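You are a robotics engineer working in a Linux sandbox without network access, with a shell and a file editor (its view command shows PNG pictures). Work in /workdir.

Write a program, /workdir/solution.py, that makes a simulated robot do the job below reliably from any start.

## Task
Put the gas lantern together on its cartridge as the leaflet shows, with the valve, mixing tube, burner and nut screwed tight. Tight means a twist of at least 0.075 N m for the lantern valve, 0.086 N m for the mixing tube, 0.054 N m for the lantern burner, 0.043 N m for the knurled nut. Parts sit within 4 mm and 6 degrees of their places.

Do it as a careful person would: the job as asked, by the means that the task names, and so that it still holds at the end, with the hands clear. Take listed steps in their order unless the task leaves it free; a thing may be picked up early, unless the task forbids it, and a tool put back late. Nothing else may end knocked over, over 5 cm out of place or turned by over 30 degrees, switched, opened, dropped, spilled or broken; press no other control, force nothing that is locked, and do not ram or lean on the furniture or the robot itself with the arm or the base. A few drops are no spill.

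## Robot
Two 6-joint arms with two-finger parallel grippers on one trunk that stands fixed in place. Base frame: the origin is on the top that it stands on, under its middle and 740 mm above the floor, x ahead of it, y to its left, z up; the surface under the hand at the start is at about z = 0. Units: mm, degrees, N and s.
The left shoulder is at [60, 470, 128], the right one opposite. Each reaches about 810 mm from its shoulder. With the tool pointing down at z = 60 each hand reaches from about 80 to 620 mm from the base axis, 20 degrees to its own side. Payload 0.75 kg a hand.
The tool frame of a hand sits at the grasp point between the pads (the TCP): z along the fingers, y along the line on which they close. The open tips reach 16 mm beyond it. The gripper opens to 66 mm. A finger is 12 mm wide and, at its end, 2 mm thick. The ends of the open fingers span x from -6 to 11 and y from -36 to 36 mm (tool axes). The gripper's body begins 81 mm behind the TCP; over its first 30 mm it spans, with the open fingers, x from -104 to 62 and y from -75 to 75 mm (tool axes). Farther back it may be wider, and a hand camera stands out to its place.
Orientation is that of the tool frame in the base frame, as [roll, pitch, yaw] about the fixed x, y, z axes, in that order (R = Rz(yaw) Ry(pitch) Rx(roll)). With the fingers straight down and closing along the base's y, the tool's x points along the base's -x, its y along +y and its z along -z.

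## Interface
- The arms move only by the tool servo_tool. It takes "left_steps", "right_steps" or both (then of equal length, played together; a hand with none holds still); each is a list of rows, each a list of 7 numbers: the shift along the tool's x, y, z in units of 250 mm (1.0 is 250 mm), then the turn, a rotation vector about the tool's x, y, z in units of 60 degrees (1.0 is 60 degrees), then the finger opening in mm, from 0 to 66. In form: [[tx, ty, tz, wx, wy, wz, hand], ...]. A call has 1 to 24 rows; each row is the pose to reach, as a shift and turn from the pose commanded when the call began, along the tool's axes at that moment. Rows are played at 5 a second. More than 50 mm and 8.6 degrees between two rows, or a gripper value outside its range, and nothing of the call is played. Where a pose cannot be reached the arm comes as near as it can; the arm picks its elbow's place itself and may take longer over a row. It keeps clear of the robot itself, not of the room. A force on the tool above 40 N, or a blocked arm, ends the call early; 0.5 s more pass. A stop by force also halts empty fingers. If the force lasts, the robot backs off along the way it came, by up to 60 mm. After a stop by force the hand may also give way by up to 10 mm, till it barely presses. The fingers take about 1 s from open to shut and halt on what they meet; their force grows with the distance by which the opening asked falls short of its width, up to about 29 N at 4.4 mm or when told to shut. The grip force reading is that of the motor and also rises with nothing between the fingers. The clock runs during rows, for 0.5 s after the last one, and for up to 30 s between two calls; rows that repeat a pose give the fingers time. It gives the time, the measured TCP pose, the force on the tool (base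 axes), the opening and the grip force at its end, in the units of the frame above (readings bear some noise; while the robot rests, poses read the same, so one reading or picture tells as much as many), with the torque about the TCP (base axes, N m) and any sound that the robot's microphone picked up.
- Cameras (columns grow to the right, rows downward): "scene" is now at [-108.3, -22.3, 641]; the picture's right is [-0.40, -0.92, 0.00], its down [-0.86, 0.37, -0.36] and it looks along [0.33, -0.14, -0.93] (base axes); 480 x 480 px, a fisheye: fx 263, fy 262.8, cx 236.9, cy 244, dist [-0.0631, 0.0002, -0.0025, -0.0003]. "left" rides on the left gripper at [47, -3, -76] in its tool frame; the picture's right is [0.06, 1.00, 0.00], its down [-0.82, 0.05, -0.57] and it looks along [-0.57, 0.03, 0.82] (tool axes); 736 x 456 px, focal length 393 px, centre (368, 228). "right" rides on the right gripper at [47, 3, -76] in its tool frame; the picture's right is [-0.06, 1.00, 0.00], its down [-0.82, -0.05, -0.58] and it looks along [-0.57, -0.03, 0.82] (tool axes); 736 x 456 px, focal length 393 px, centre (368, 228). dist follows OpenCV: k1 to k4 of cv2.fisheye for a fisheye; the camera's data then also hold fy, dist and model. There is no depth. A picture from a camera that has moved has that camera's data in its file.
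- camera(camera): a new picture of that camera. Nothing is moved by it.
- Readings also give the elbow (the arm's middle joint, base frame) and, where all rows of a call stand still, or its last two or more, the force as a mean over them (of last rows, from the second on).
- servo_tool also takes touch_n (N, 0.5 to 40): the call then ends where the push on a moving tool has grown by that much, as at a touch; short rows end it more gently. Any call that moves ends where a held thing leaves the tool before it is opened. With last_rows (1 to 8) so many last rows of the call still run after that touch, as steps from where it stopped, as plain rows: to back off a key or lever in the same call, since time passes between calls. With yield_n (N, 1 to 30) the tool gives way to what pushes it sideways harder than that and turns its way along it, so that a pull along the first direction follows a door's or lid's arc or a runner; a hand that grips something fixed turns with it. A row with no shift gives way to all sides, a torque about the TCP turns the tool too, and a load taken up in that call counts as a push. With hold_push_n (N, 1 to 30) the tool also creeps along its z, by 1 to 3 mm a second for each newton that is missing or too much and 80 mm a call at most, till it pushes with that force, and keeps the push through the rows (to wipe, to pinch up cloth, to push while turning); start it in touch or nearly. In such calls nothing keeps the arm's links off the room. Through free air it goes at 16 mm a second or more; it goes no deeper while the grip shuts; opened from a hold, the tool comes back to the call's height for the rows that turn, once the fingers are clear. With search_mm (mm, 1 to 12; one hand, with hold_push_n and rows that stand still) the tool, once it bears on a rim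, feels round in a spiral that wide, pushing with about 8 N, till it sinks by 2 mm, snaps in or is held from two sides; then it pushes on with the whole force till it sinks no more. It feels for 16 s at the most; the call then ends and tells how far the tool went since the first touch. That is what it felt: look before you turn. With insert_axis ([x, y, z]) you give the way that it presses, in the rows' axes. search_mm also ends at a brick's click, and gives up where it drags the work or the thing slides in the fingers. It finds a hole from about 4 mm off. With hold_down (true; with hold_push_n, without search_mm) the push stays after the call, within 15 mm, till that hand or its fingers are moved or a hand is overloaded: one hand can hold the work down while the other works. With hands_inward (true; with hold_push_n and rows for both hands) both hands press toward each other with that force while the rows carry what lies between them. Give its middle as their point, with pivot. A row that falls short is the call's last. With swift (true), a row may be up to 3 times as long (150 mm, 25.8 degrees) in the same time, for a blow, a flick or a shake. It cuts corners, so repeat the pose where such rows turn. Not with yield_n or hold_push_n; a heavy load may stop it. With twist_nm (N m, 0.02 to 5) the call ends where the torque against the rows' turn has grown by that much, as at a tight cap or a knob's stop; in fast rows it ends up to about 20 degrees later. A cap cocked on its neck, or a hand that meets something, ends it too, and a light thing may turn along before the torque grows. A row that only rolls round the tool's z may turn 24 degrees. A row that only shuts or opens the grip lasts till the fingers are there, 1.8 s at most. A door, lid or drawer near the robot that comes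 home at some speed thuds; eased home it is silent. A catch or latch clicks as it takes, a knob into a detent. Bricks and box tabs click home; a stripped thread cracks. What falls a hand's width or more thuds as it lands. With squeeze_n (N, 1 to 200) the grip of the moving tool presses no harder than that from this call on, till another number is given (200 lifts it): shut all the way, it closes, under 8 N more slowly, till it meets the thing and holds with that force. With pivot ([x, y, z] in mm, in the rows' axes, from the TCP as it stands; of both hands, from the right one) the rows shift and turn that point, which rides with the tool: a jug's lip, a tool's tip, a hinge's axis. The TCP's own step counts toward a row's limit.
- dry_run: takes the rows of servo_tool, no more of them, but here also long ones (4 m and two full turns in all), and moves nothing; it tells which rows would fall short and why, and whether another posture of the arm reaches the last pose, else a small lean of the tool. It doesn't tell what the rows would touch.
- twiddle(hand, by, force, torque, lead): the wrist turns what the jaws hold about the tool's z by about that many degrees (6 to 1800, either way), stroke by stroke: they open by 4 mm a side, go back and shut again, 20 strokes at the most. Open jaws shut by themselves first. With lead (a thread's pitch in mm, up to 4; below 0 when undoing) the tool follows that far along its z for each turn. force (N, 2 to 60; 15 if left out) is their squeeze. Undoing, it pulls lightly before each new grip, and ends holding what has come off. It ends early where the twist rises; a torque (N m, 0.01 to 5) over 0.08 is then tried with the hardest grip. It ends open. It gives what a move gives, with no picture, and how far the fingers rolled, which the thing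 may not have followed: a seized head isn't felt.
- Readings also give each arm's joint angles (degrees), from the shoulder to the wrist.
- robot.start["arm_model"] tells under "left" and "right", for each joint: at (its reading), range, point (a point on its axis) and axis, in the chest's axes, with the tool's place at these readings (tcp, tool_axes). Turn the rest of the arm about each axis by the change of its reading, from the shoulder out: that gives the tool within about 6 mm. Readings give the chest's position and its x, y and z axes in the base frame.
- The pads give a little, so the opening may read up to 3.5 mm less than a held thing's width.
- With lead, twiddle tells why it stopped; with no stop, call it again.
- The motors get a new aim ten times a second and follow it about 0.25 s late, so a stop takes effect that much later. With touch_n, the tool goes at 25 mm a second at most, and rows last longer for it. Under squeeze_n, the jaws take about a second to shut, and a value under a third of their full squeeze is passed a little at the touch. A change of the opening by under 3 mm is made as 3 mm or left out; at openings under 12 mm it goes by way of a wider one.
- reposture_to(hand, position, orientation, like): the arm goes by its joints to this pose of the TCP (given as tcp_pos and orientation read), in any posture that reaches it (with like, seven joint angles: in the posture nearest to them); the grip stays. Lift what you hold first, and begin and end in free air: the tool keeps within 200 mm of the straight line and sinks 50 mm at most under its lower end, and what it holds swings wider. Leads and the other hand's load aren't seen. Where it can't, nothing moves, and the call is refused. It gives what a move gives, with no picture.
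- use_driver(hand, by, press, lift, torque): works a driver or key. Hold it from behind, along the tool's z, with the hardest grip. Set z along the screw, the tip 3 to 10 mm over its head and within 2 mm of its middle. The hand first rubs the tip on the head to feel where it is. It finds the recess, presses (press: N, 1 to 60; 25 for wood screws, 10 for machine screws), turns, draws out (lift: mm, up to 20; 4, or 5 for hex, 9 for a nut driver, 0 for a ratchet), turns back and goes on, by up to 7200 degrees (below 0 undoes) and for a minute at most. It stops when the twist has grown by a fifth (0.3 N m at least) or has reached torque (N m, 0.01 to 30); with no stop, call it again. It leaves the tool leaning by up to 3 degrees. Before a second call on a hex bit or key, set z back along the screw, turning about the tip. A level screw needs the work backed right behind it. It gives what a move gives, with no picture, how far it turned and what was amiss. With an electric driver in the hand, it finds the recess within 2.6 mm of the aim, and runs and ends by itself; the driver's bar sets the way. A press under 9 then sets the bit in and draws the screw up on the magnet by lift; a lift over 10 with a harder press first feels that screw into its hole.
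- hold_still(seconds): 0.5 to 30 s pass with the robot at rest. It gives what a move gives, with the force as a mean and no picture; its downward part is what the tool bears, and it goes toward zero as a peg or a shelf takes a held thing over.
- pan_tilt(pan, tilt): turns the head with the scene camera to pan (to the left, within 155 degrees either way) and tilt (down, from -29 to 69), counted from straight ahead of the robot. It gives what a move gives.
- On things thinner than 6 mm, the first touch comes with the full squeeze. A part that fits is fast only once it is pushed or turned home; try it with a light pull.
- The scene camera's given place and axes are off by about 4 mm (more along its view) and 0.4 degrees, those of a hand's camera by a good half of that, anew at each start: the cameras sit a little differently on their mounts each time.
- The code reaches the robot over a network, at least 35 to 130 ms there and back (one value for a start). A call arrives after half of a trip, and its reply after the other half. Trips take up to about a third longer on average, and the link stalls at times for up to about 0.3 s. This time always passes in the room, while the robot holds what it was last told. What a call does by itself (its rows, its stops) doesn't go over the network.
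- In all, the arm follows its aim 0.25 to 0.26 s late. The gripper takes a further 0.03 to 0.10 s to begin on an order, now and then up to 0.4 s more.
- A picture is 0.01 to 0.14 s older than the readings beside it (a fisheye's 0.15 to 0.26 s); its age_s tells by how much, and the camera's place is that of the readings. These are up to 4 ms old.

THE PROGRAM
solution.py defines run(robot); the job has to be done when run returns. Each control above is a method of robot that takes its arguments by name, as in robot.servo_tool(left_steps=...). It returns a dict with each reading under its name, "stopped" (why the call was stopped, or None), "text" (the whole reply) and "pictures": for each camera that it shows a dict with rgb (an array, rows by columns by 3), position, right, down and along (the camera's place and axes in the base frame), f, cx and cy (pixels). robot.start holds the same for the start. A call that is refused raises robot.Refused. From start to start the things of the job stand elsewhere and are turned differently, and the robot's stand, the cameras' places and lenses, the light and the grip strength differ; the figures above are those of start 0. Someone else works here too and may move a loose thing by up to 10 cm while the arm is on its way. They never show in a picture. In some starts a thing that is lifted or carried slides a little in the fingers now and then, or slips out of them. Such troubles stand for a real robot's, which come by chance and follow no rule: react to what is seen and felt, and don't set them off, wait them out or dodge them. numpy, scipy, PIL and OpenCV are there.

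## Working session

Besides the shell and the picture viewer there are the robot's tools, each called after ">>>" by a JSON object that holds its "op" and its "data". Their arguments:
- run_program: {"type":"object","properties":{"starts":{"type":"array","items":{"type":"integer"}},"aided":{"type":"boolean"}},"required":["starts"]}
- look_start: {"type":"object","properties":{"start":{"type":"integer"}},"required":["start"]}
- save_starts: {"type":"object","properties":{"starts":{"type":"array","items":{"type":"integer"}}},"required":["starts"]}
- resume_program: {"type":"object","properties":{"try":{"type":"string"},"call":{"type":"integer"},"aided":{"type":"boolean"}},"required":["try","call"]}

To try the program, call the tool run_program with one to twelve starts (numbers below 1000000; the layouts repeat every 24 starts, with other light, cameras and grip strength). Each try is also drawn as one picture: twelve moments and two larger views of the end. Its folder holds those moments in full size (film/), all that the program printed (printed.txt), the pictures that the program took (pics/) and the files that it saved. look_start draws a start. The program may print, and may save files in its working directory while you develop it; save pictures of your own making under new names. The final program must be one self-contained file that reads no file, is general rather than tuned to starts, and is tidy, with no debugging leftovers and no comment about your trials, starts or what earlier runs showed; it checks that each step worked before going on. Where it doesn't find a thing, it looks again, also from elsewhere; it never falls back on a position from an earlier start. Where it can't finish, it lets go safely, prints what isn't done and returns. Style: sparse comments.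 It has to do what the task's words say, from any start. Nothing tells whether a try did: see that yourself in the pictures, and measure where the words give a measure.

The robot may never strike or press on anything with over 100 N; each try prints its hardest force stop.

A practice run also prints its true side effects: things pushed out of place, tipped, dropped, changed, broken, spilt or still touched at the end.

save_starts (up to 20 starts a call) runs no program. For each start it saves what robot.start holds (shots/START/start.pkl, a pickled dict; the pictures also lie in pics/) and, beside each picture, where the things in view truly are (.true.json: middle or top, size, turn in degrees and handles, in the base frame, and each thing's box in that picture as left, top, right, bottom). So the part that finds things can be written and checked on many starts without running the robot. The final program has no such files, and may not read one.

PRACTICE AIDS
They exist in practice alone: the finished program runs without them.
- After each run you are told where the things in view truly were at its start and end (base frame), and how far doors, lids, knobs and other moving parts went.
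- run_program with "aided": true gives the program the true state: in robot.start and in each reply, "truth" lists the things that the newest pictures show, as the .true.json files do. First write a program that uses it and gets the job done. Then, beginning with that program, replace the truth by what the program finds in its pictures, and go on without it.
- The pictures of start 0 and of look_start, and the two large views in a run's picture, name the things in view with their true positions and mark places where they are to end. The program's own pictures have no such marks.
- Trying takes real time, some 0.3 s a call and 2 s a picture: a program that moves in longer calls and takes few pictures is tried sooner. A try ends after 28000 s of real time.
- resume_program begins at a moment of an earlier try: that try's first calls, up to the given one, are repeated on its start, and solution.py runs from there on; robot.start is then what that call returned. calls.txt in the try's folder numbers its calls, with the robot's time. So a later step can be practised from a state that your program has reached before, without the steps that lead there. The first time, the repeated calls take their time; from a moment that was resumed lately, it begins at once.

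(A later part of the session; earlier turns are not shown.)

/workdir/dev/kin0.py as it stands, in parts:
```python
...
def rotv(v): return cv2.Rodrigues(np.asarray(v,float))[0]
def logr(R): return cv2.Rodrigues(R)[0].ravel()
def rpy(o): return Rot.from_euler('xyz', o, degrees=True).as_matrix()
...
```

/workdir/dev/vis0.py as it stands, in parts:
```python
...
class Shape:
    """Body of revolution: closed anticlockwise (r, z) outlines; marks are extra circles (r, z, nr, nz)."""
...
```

View /workdir/pics/a.png

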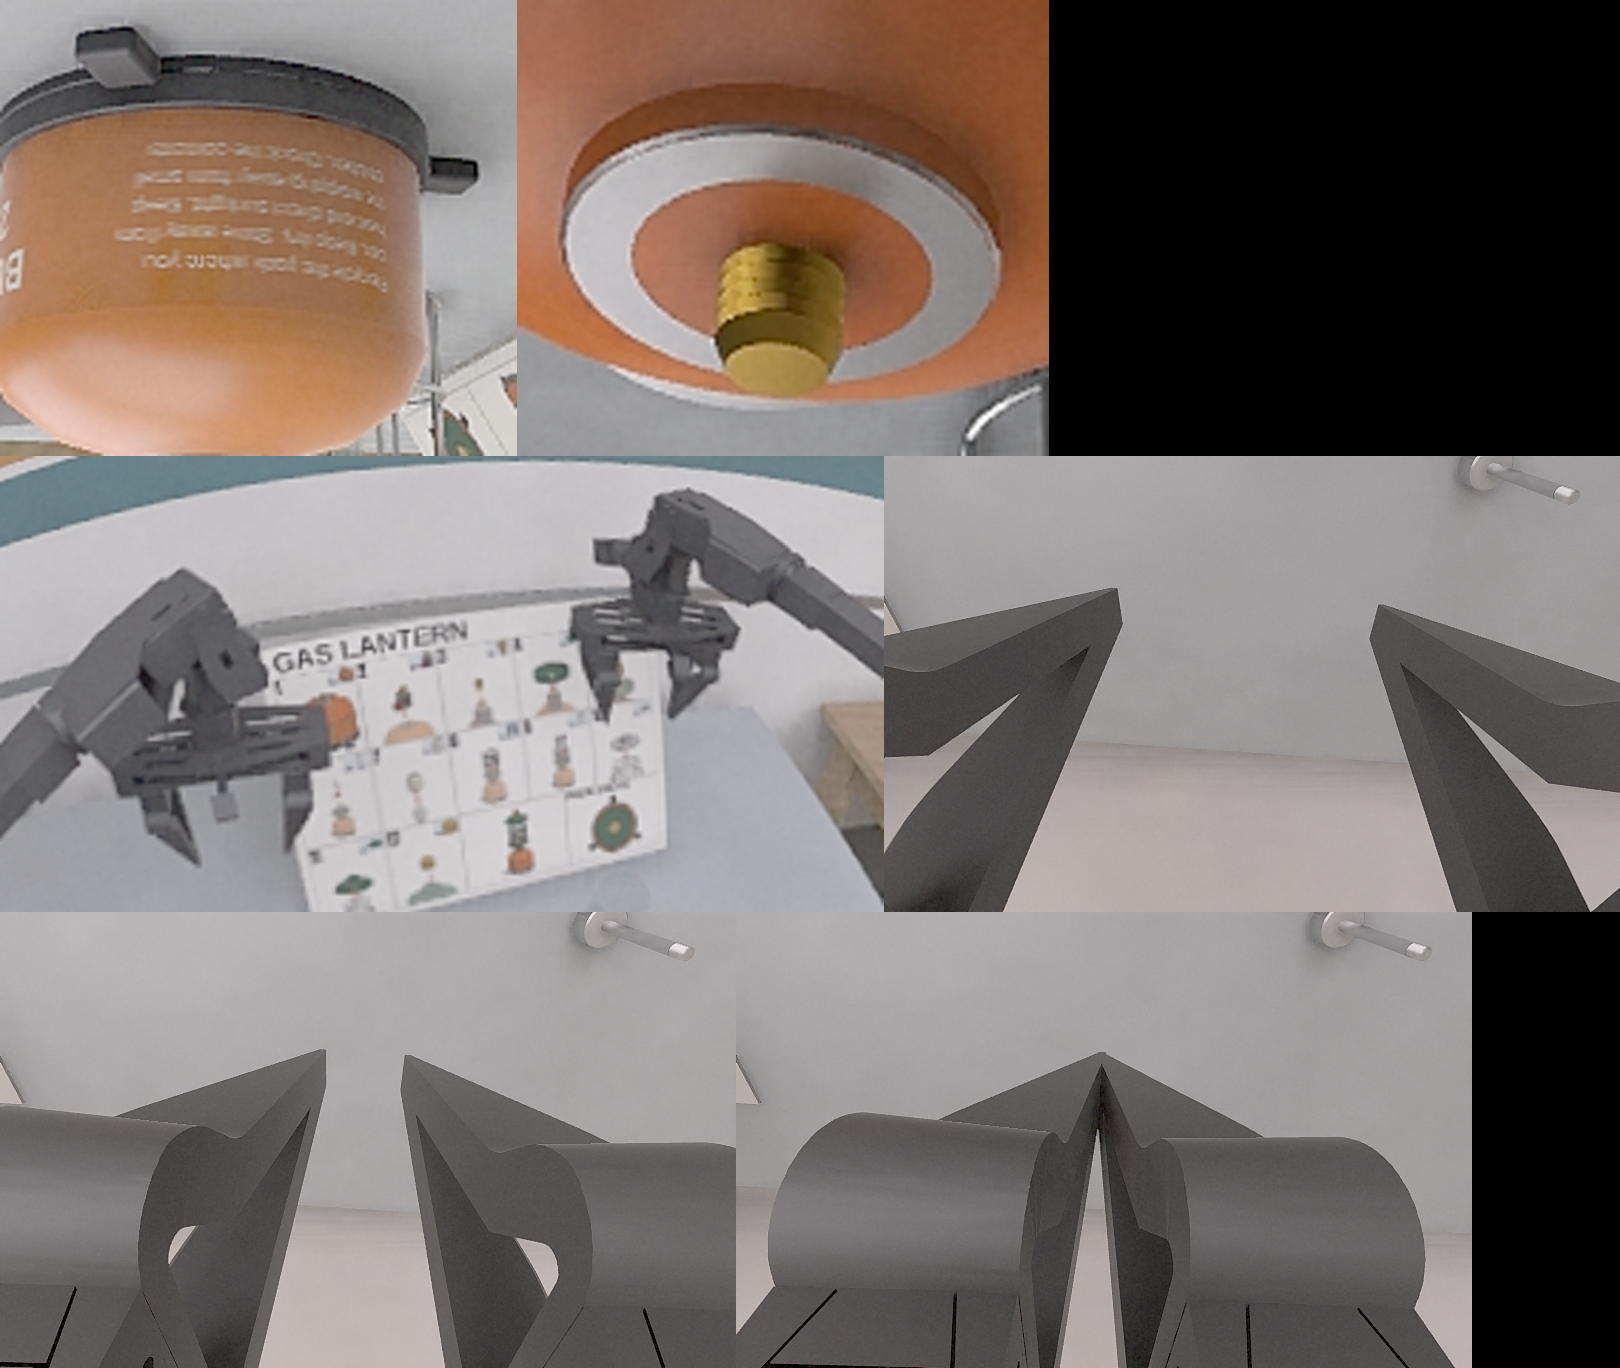

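```bash
cd /workdir; cat > dev/fing.py <<'EOF'
import pickle,sys,numpy as np,cv2
sys.path.insert(0,'dev')
from vis0 import *
from kin0 import *
np.set_printoptions(suppress=True,precision=2,linewidth=200)
D=pickle.load(open('runs/008_start0/log.pkl','rb'))
for i in range(45,57):
    l=D['log'][i]; im=l['pic']['rgb']; g=cv2.GaussianBlur(im.mean(2),(0,0),.7)
    m=(g<75).astype(np.uint8)
    cs,_=cv2.findContours(m,cv2.RETR_EXTERNAL,cv2.CHAIN_APPROX_NONE)
    print(l['side'],l['read'][l['side']+'_gripper_width'])
    for c in cs:
        if cv2.contourArea(c)>5000: print('   ',cv2.approxPolyDP(c,1.5,True)[:,0].tolist())
for side in ('left','right'):
    M=[]
    for s in range(24):
        st=pickle.load(open(f'shots/{s}/start.pkl','rb')); pic=st['pictures'][side]; Rr=rpy(st[side+'_orientation']); pr=np.array(st[side+'_tcp_pos'])
        Rc=np.stack([pic['right'],pic['down'],pic['along']],1); M.append(np.r_[Rr.T@(pic['position']-pr),np.degrees(logr(Rr.T@Rc)),pic['f'],pic['cx'],pic['cy']])
    print(side,np.mean(M,0),np.std(M,0))
print([ (p['f'],p['cx'],p['cy']) for p in (pickle.load(open(f'shots/{s}/start.pkl','rb'))['pictures']['scene'] for s in range(6))])
EOF
python3 dev/fing.py
```

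```text
left 66.0
    [[495, 148], [485, 183], [572, 455], [705, 455], [668, 380], [575, 256], [579, 257], [664, 327], [735, 336], [735, 227]]
    [[233, 132], [218, 133], [22, 175], [17, 170], [16, 164], [0, 140], [0, 146], [16, 174], [15, 177], [0, 180], [0, 301], [45, 299], [131, 239], [133, 240], [42, 337], [22, 362], [0, 396], [0, 455], [118, 455], [238, 169]]
left 49.9
    [[463, 146], [456, 184], [528, 454], [735, 455], [735, 239], [721, 239], [474, 148]]
    [[265, 134], [255, 134], [31, 189], [25, 188], [20, 172], [4, 146], [0, 144], [0, 150], [22, 190], [21, 192], [0, 192], [6, 194], [0, 196], [0, 318], [8, 311], [20, 307], [111, 302], [141, 278], [77, 355], [43, 411], [0, 355], [0, 455], [167, 455], [224, 295], [228, 289], [232, 290], [227, 287], [269, 169]]
left 35.0
    [[434, 145], [428, 181], [487, 455], [735, 455], [735, 234], [665, 235], [441, 145]]
    [[295, 136], [290, 135], [54, 202], [0, 197], [0, 455], [213, 455], [297, 173]]
left 19.9
    [[405, 143], [400, 177], [445, 455], [735, 455], [735, 236], [714, 231], [612, 232], [413, 144]]
    [[325, 138], [319, 137], [139, 195], [114, 205], [43, 198], [17, 193], [0, 194], [0, 455], [257, 455], [325, 176]]
left 10.1
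    [[385, 142], [382, 182], [417, 455], [735, 455], [735, 273], [717, 252], [693, 236], [665, 228], [574, 229], [398, 145]]
    [[345, 139], [334, 140], [175, 197], [155, 206], [56, 197], [26, 204], [0, 220], [0, 455], [287, 455], [344, 177]]
left 0.0
    [[717, 454], [678, 398], [687, 368], [689, 349], [687, 324], [680, 297], [672, 278], [663, 263], [648, 245], [628, 231], [608, 225], [527, 225], [496, 207], [378, 147], [369, 140], [361, 140], [202, 208], [124, 200], [102, 205], [80, 219], [66, 234], [52, 255], [37, 292], [32, 319], [32, 348], [39, 374], [0, 422], [0, 455], [323, 455], [356, 243], [361, 222], [364, 232], [382, 455]]
right 66.0
    [[294, 98], [285, 103], [274, 104], [245, 102], [226, 94], [208, 96], [186, 68], [181, 57], [171, 67], [164, 84], [164, 90], [170, 94], [172, 93], [178, 103], [174, 108], [168, 109], [163, 107], [164, 114], [176, 140], [199, 164], [0, 230], [0, 361], [31, 354], [139, 267], [141, 268], [70, 358], [66, 356], [61, 362], [65, 365], [32, 411], [9, 455], [148, 454], [237, 191], [233, 176], [249, 176], [266, 172], [277, 166], [289, 154], [297, 136], [299, 122], [298, 109]]
    [[670, 0], [647, 17], [631, 33], [613, 25], [608, 26], [597, 43], [597, 47], [611, 62], [603, 84], [600, 100], [603, 127], [614, 145], [635, 158], [645, 161], [648, 168], [647, 171], [641, 172], [501, 140], [498, 144], [493, 177], [606, 454], [735, 455], [735, 409], [698, 359], [607, 261], [609, 259], [698, 325], [735, 330], [735, 194], [671, 179], [647, 163], [626, 146], [614, 113], [614, 106], [619, 102], [621, 85], [628, 73], [626, 75], [625, 73], [629, 71], [629, 68], [632, 67], [645, 49], [648, 36], [650, 34], [652, 36], [652, 32], [656, 31], [654, 30], [659, 25], [660, 27], [665, 20], [668, 23], [674, 15], [681, 13], [685, 6], [693, 6], [695, 2], [699, 1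]]
    [[0, 0], [0, 169], [83, 156], [94, 145], [102, 121], [111, 106], [114, 94], [126, 67], [126, 53], [104, 1]]
right 49.9
    [[466, 142], [462, 180], [557, 455], [735, 455], [735, 423], [706, 454], [679, 404], [663, 380], [608, 313], [609, 311], [631, 330], [735, 346], [735, 213], [480, 144]]
    [[296, 102], [269, 107], [246, 104], [239, 99], [227, 95], [217, 95], [208, 98], [180, 60], [181, 58], [168, 74], [164, 89], [172, 92], [182, 103], [175, 112], [170, 113], [164, 109], [166, 120], [174, 137], [185, 151], [210, 170], [0, 247], [0, 373], [61, 359], [68, 366], [62, 380], [62, 394], [68, 404], [62, 392], [64, 374], [73, 360], [70, 358], [80, 357], [68, 373], [66, 392], [73, 402], [81, 405], [78, 410], [75, 409], [78, 410], [78, 413], [57, 455], [192, 455], [205, 411], [207, 409], [211, 413], [212, 407], [210, 405], [208, 407], [207, 404], [213, 403], [215, 405], [214, 408], [222, 402], [220, 398], [215, 396], [220, 391], [223, 370], [218, 365], [267, 192], [264, 173], [279, 165], [288, 156], [295, 144], [299, 125]]
    [[0, 0], [0, 169], [84, 156], [95, 141], [104, 114], [109, 110], [110, 102], [125, 69], [126, 53], [103, 0]]
right 35.0
    [[435, 144], [432, 180], [511, 455], [735, 455], [735, 224], [717, 226], [696, 224], [638, 204], [458, 149]]
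    [[296, 102], [287, 108], [266, 108], [247, 105], [236, 98], [226, 95], [207, 98], [181, 63], [178, 62], [179, 60], [170, 70], [165, 86], [182, 101], [182, 109], [174, 114], [167, 113], [164, 110], [168, 126], [178, 143], [194, 159], [206, 167], [226, 175], [28, 256], [11, 261], [0, 261], [0, 455], [79, 455], [58, 431], [45, 420], [42, 414], [44, 395], [52, 382], [59, 376], [62, 377], [61, 393], [64, 401], [69, 406], [64, 401], [61, 393], [62, 377], [66, 374], [65, 391], [68, 398], [77, 404], [89, 403], [96, 400], [111, 387], [110, 385], [114, 379], [116, 382], [114, 376], [118, 372], [115, 372], [115, 369], [118, 369], [116, 361], [154, 350], [158, 352], [132, 391], [116, 423], [112, 426], [103, 455], [235, 455], [296, 189], [290, 152], [298, 132], [299, 118]]
    [[0, 0], [0, 168], [78, 158], [85, 155], [92, 146], [96, 132], [101, 128], [102, 118], [110, 108], [113, 95], [124, 69], [126, 57], [104, 2], [102, 0]]
right 19.9
    [[403, 146], [403, 184], [419, 250], [418, 256], [421, 259], [427, 286], [423, 290], [427, 290], [465, 455], [735, 455], [735, 218], [640, 229], [411, 146]]
    [[294, 97], [291, 101], [276, 105], [245, 103], [224, 94], [209, 97], [190, 72], [182, 57], [171, 68], [164, 85], [164, 93], [171, 94], [178, 103], [173, 108], [168, 109], [164, 106], [165, 118], [173, 136], [191, 157], [204, 166], [227, 175], [255, 177], [75, 257], [0, 255], [0, 352], [7, 351], [10, 353], [14, 351], [15, 353], [12, 355], [14, 355], [18, 351], [22, 351], [21, 356], [24, 353], [30, 359], [27, 362], [31, 358], [33, 360], [30, 363], [31, 366], [37, 365], [39, 369], [43, 368], [44, 372], [47, 373], [43, 376], [36, 372], [32, 375], [22, 376], [16, 372], [17, 374], [9, 379], [8, 375], [5, 377], [0, 375], [0, 455], [278, 455], [325, 189], [320, 151], [312, 152], [282, 166], [279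, 165], [290, 153], [297, 137], [299, 117]]
    [[0, 0], [0, 169], [79, 158], [85, 155], [94, 147], [98, 133], [102, 129], [104, 118], [111, 108], [115, 93], [126, 69], [126, 53], [103, 0]]
right 10.1
    [[341, 150], [328, 153], [118, 254], [28, 252], [0, 258], [0, 351], [3, 354], [13, 352], [18, 355], [19, 352], [23, 355], [28, 353], [35, 355], [40, 352], [46, 354], [51, 351], [57, 354], [55, 357], [51, 355], [47, 358], [48, 363], [45, 359], [42, 362], [33, 360], [34, 364], [36, 362], [41, 365], [38, 370], [36, 366], [29, 374], [24, 372], [18, 377], [15, 376], [15, 379], [13, 377], [9, 382], [7, 379], [0, 381], [0, 455], [307, 455], [320, 361], [327, 360], [329, 363], [329, 355], [326, 352], [322, 352], [321, 349], [344, 189]]
    [[382, 148], [385, 196], [405, 295], [404, 304], [406, 302], [412, 331], [410, 344], [408, 343], [407, 335], [402, 335], [391, 340], [388, 347], [407, 357], [415, 356], [417, 358], [435, 455], [735, 455], [735, 237], [707, 225], [683, 221], [601, 230], [590, 229], [558, 214], [392, 148]]
    [[171, 68], [164, 86], [164, 92], [171, 94], [177, 100], [174, 108], [166, 108], [164, 105], [164, 113], [172, 134], [187, 153], [206, 167], [233, 176], [253, 176], [265, 173], [275, 168], [288, 156], [295, 143], [299, 123], [298, 109], [294, 96], [293, 101], [279, 105], [269, 103], [258, 104], [254, 102], [245, 103], [224, 94], [209, 97], [182, 57]]
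    [[0, 0], [0, 169], [78, 158], [85, 155], [94, 148], [98, 133], [102, 129], [103, 121], [111, 108], [115, 93], [118, 90], [127, 66], [125, 62], [126, 52], [103, 0]]
right 0.0
    [[0, 315], [0, 455], [342, 455], [356, 305], [358, 299], [366, 297], [358, 297], [360, 262], [369, 255], [370, 259], [368, 261], [371, 264], [370, 287], [367, 288], [375, 292], [379, 321], [377, 322], [380, 324], [390, 389], [389, 391], [378, 391], [373, 394], [373, 397], [379, 400], [384, 400], [389, 396], [391, 398], [399, 455], [735, 455], [735, 451], [716, 427], [724, 401], [725, 381], [722, 353], [712, 319], [696, 286], [683, 267], [664, 247], [640, 231], [613, 224], [541, 232], [503, 212], [365, 148], [358, 148], [349, 155], [223, 220], [168, 251], [89, 249], [63, 256], [46, 265], [22, 285]]
    [[173, 65], [164, 83], [162, 96], [163, 110], [175, 139], [195, 160], [217, 172], [244, 177], [265, 173], [285, 160], [296, 142], [299, 131], [298, 108], [289, 86], [291, 92], [279, 98], [270, 97], [263, 99], [260, 97], [242, 100], [225, 94], [223, 87], [221, 87], [219, 94], [211, 96], [185, 55]]
    [[713, 0], [712, 4], [708, 0], [673, 0], [651, 15], [633, 33], [626, 33], [615, 27], [609, 27], [596, 46], [598, 53], [610, 66], [600, 95], [600, 118], [598, 118], [601, 123], [602, 135], [606, 143], [618, 155], [627, 160], [631, 157], [631, 162], [644, 168], [646, 177], [654, 181], [669, 179], [637, 157], [628, 148], [623, 123], [624, 113], [626, 112], [624, 107], [629, 93], [628, 89], [632, 85], [636, 73], [646, 60], [649, 59], [650, 61], [642, 77], [658, 53], [651, 59], [648, 57], [655, 48], [654, 46], [643, 59], [637, 71], [632, 75], [630, 74], [650, 44], [659, 44], [659, 38], [664, 34], [673, 40], [675, 36], [678, 36], [678, 31], [688, 27], [686, 26], [687, 24], [692, 27], [689, 21], [693, 18],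 [693, 14], [697, 14], [704, 8], [707, 10], [709, 6], [715, 6], [713, 4], [716, 3]]
    [[0, 0], [0, 168], [79, 158], [94, 151], [126, 75], [129, 61], [123, 39], [120, 37], [107, 8], [107, 0]]
left [ 47.23  -2.68 -76.07 -28.08 -26.48  83.65 392.8  368.   228.  ] [0.56 0.61 0.13 0.06 0.06 0.05 0.   0.   0.  ]
right [ 47.1    2.63 -76.96 -26.88 -28.55  90.22 392.8  368.   228.  ] [0.28 0.3  0.28 0.06 0.06 0.05 0.   0.   0.  ]
[(263.0, 236.9, 244.0), (263.0, 236.9, 244.0), (263.0, 236.9, 244.0), (263.0, 236.9, 244.0), (263.0, 236.9, 244.0), (263.0, 236.9, 244.0)]
```

```bash
cd /workdir; cat > dev/vis1.py <<'EOF'
import numpy as np, cv2
from scipy.spatial.transform import Rotation as Rot
from vis0 import Shape, overlay, montage, loadpic
from kin0 import *

class Prism:
    """Convex solids given as stacks of (radius, z) sections with n corners."""
    def __init__(s, bodies):
        E=[]; s.planes=[]
        for n,a0,secs in bodies:
            a=np.radians(a0)+np.arange(n)*2*np.pi/n
            V=[np.c_[r*np.cos(a),r*np.sin(a),np.full(n,z)] for r,z in secs]
            F=[]
            for lo,hi in zip(V,V[1:]):
                N=np.cross(np.roll(lo,-1,0)-lo,hi-lo); F.append(N/np.linalg.norm(N,axis=1)[:,None])
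            up=np.tile([0,0,1.],(n,1)); Fs=[-up]+F+[up]
            for k,v in enumerate(V):
                for i in range(n): E.append([v[i],v[(i+1)%n],Fs[k][i],Fs[k+1][i]])
            for k in range(len(F)):
                for i in range(n): E.append([V[k][i],V[k+1][i],F[k][i-1],F[k][i]])
            N=np.vstack(F+[up[:1],-up[:1]]); P=np.vstack(V[:-1]+[V[-1][:1],V[0][:1]])
            s.planes.append((N,(N*P).sum(1)))
        s.E=np.array(E); s.V=np.c_[np.hypot(s.E[:,0,0],s.E[:,0,1]),s.E[:,0,2]]
    def hidden(s,P,c):
        hit=np.zeros(len(P),bool)
        for N,d in s.planes:
            a=(c-P)@N.T; b=d-P@N.T; t=b/np.where(np.abs(a)<1e-9,1e-9,a)
            hit|=np.maximum(np.where(a<0,t,0).max(1),0)<np.minimum(np.where(a>=0,t,1).min(1),1)
        return hit
    def spec(s,c,step):
        out=[]
        for i,(a,b,n0,n1) in enumerate(s.E):
            if max((c-a)@n0,(c-a)@n1)>0:
                n=int(np.linalg.norm(b-a)/step); out+=[(0,i,(k+1)/(n+1)) for k in range(n)]
        sp=np.array(out); P,T,N=s.points(sp,c)
        return sp[~s.hidden(P+.15*N,c)]
    def points(s,sp,c):
        e=s.E[sp[:,1].astype(int)]; T=e[:,1]-e[:,0]
        return e[:,0]+sp[:,2:]*T,T/np.linalg.norm(T,axis=1)[:,None],e[:,2]+e[:,3]

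class Wire:
    def __init__(s,segs): s.E=np.array(segs,float)
    def hidden(s,P,c): return np.zeros(len(P),bool)
    def spec(s,c,step):
        out=[]
        for i,(a,b) in enumerate(s.E):
            n=int(np.linalg.norm(b-a)/step); out+=[(0,i,(k+1)/(n+1)) for k in range(n)]
        return np.array(out)
    def points(s,sp,c):
        e=s.E[sp[:,1].astype(int)]; T=e[:,1]-e[:,0]
        return e[:,0]+sp[:,2:]*T,T/np.linalg.norm(T,axis=1)[:,None],0*T

class View:
    def __init__(s,pic):
        s.rgb=pic['rgb']; s.f=pic['f']; s.c=np.array([pic['cx'],pic['cy']],float)
        s.p=np.array(pic['position'],float); R=np.stack([pic['right'],pic['down'],pic['along']],1)
        s.R=Rot.from_matrix(R).as_matrix()
        s.img=cv2.GaussianBlur(s.rgb.astype(np.float32),(0,0),0.7)
        s.h,s.w=s.rgb.shape[:2]
    def proj(s,X): return X[...,:2]/np.maximum(X[...,2:],1)*s.f+s.c-0.5
    def edge(s,X,T):
        u=s.proj(X); t=T[:,:2]*X[:,2:]-X[:,:2]*T[:,2:]; t/=np.maximum(np.linalg.norm(t,axis=1),1e-9)[:,None]
        return u,np.c_[t[:,1],-t[:,0]]
    def profile(s,u,n,reach,st=.5):
        d=np.arange(-reach-st,reach+1.5*st,st); t=np.c_[-n[:,1],n[:,0]]; acc=0
        for k in (-1.5,0,1.5):
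            g=(u[:,None]+d[None,:,None]*n[:,None]+k*t[:,None]).astype(np.float32)
            acc=acc+cv2.remap(s.img,g[...,0],g[...,1],cv2.INTER_LINEAR,borderMode=cv2.BORDER_REPLICATE)
        G=np.linalg.norm(acc[:,2:]-acc[:,:-2],axis=2)/(3*2*st*1.73)
        return d[1:-1],G*np.sqrt(120/(acc.mean((1,2))/3+15))[:,None]
    def inside(s,u,m=3): return (u[:,0]>m)&(u[:,1]>m)&(u[:,0]<s.w-1-m)&(u[:,1]<s.h-1-m)
    def match(s,u,n,reach):
        d,G=s.profile(u,n,reach)
        pk=np.zeros_like(G); mid=G[:,1:-1]
        pk[:,1:-1]=np.where((mid>=G[:,:-2])&(mid>G[:,2:]),mid,0)
        j=np.argmax(pk/(pk+6)*np.exp(-.5*(d/(.6*reach))**2),1).clip(1,len(d)-2); i=np.arange(len(u))
        a,b,c=G[i,j-1],G[i,j],G[i,j+1]
        off=d[j]+.5*np.clip(.5*(a-c)/np.minimum(a-2*b+c,-1e-6),-.5,.5)
        return off,pk[i,j]
EOF
cat > dev/shapes.py <<'EOF'
from vis1 import *
def ring(r,z,w): return [(r+w*np.cos(a),z+w*np.sin(a)) for a in np.arange(8)*np.pi/4]
G={
'globe seat':(dict(R=42,H=15,ri=40,fl=2.7,a=33,b=31.5,h=9,hole=8.57),lambda g:Shape([[(g['hole'],0),(g['R'],0),(g['R'],g['H']),(g['ri'],g['H']),(g['ri'],g['fl']),(g['a'],g['fl']),(g['a'],g['h']),(g['b'],g['h']),(g['b'],g['fl']),(g['hole'],g['fl'])]])),
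'lantern valve':(dict(R=16,H=44,b=15.3,h0=28.9,r0=15.1,h=30.1,n=7.9,hole=4.2,t=7.4,z=43.1),lambda g:Shape([[(0,0),(g['b'],0),(g['R'],1),(g['R'],g['h0']),(g['r0'],g['h']),(g['n'],g['h']),(g['n'],g['z']),(g['t'],g['H']),(g['hole'],g['H']),(g['hole'],20),(0,20)]],soft=30)),
'mesh mantle':(dict(R=14,H=30,b=9.5,z1=5.2,z2=23.7,t=9.95,hole=3.57),lambda g:Shape([[(g['hole'],0),(g['b'],0),(g['R'],g['z1']),(g['R'],g['z2']),(g['t'],g['H']),(g['hole'],g['H'])]],soft=30)),
'lantern burner':(dict(R=12,H=94,h0=17,r0=11,h=18,r=3,t=1.9,z=92,m=84),lambda g:Shape([[(0,0),(g['R'],0),(g['R'],g['h0']),(g['r0'],g['h']),(g['r'],g['h']),(g['r'],g['z']),(g['t'],g['H']),(0,g['H'])]],marks=[(g['r'],g['m'],1,0)],soft=35)),
'mixing tube':(dict(R=14,H=55,h=23,r1=12.3,h1=27,h2=30,n=7,h3=46,s=4.8,t=3.9,z=52.8),lambda g:Shape([[(0,0),(g['R'],0),(g['R'],g['h']),(g['r1'],g['h1']),(g['n'],g['h2']),(g['n'],g['h3']),(g['s'],g['h3']),(g['s'],g['z']),(g['t'],g['H']),(0,g['H'])]],soft=28)),
'gas cartridge':(dict(R=54.5,H=95,br=56,fr=57.4,fh=11.6,f1=4,z1=56,r2=49.5,z2=67.1,r3=36.0,z3=76.7,z4=82,ro=17.3,ri=11.9,zr=85.7,s=4.8,t=3.9,z=92.7),lambda g:Shape([[(0,0),(g['br'],0),(g['br'],g['f1']),(g['fr'],g['f1']),(g['fr'],g['fh']),(g['R'],g['fh']),(g['R'],g['z1']),(g['r2'],g['z2']),(g['r3'],g['z3']),(g['ro'],g['z4']),(g['ro'],g['zr']),(g['s'],g['zr']),(g['s'],g['z']),(g['t'],g['H']),(0,g['H'])]],marks=[(g['ri'],g['zr'],0,1)],soft=40)),
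'lantern hood':(dict(R=47,H=25,e=1.5,r=18,z=13,z2=23,t=16,hole=3.55),lambda g:Shape([[(g['hole'],0),(g['R'],0),(g['R'],g['e']),(g['r'],g['z']),(g['r'],g['z2']),(g['t'],g['H']),(g['hole'],g['H'])]])),
'knurled nut':(dict(R=13,H=20,h=13.4,r1=10.5,h1=17,t=5.5),lambda g:Shape([[(0,0),(g['R'],0),(g['R'],g['h']),(g['r1'],g['h1']),(g['t'],g['H']-.4),(0,g['H'])]],marks=[(g['R'],g['h'],1,.5)],soft=60)),
'heat shield':(dict(R=33,H=14,e=1.8,r=11.1,z=3.5,z2=13,t=10.1,hole=3.6),lambda g:Shape([[(g['hole'],0),(g['R'],0),(g['R'],g['e']),(g['r'],g['z']),(g['r'],g['z2']),(g['t'],g['H']),(g['hole'],g['H'])]])),
'wire guard':(dict(r=36.5,w=1.5,m=36,z0=1.5,z1=70.5),lambda g:Shape([ring(g['r'],z,g['w']) for z in (g['z0'],g['m'],g['z1'])],soft=100)),
'glass globe':(dict(R=30,H=100,ri=27.6),lambda g:Shape([],clear=[[(g['ri'],0),(g['R'],0),(g['R'],g['H']),(g['ri'],g['H'])]])),
'jet holder':(dict(R=31.11,h=12,j=6.5,z=22,t=4.5,H=25,a=0),lambda g:Prism([(4,45,[(g['R'],0),(g['R'],g['h'])]),(6,g['a'],[(g['j'],g['h']),(g['j'],g['z']),(g['t'],g['H'])])])),
'finger':(dict(xa=5.5,ya=0,xb=-5.5,yb=0,za=16,xd=-10,yd=2,xe=5.5,ye=2,xc=13,yc=26,zc=-25),None),
}
def finger(g,w):
    S=[]
    for s in (1,-1):
        f=lambda x,y,z:(x,s*(y+w/2),z)
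        S+=[(f(g['xa'],g['ya'],g['za']),f(g['xb'],g['yb'],g['za'])),(f(g['xb'],g['yb'],g['za']),f(g['xd'],g['yd'],-45)),(f(g['xe'],g['ye'],15),f(g['xc'],g['yc'],g['zc']))]
    return Wire(S)
EOF
python3 - <<'EOF'
import pickle,sys,numpy as np,cv2
sys.path.insert(0,'/workdir/dev')
from shapes import *
np.set_printoptions(suppress=True,precision=2,linewidth=200)
Rm=rotv(np.radians([-28.08,-26.48,83.65])); pm=np.array([47.2,-2.6,-76.1])
def tri(obs):
    A=[];b=[]
    for (u,v),y in obs:
        d=Rm@np.array([(u+.5-368)/392.8,(v+.5-228)/392.8,1]); d/=np.linalg.norm(d); M=np.eye(3)-np.outer(d,d); A.append(M); b.append(M@(pm-[0,y,0]))
    return np.linalg.lstsq(np.vstack(A),np.concatenate(b),rcond=None)[0]
print('A+',tri([((495,148),33),((463,146),24.95),((434,145),17.5),((405,143),9.95),((385,142),5.05)]))
print('A-',tri([((233,132),-33),((265,134),-24.95),((295,136),-17.5),((325,138),-9.95),((345,139),-5.05)]))
print('B+',tri([((485,183),33),((456,182),24.95),((428,181),17.5),((400,179),9.95)]))
print('B-',tri([((238,169),-33),((269,170),-24.95),((297,173),-17.5),((325,175),-9.95)]))
print('D+',tri([((572,455),33),((528,455),24.95),((487,455),17.5),((445,455),9.95),((417,455),5.05)]))
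print('D-',tri([((118,455),-33),((167,455),-24.95),((213,455),-17.5),((257,455),-9.95),((287,455),-5.05)]))
print('C+',tri([((721,239),24.95),((665,235),17.5),((612,232),9.95),((574,229),5.05),((527,225),0)]))
print('C-',tri([((54,202),-17.5),((114,205),-9.95),((155,206),-5.05),((202,208),0)]))
print('K+',tri([((714,231),9.95),((665,228),5.05),((608,225),0)]))
EOF
```

```text
A+ [ 8.24 -0.9  17.25]
A- [ 8.27 -1.01 17.77]
B+ [-2.04 -0.91 17.33]
B- [-2.09 -1.06 17.98]
D+ [-24.47   5.35 -42.32]
D- [-23.76  -7.11 -43.99]
C+ [ 20.13  19.5  -35.83]
C- [ 20.54 -21.37 -35.88]
K+ [ 28.24  20.39 -46.9 ]
```

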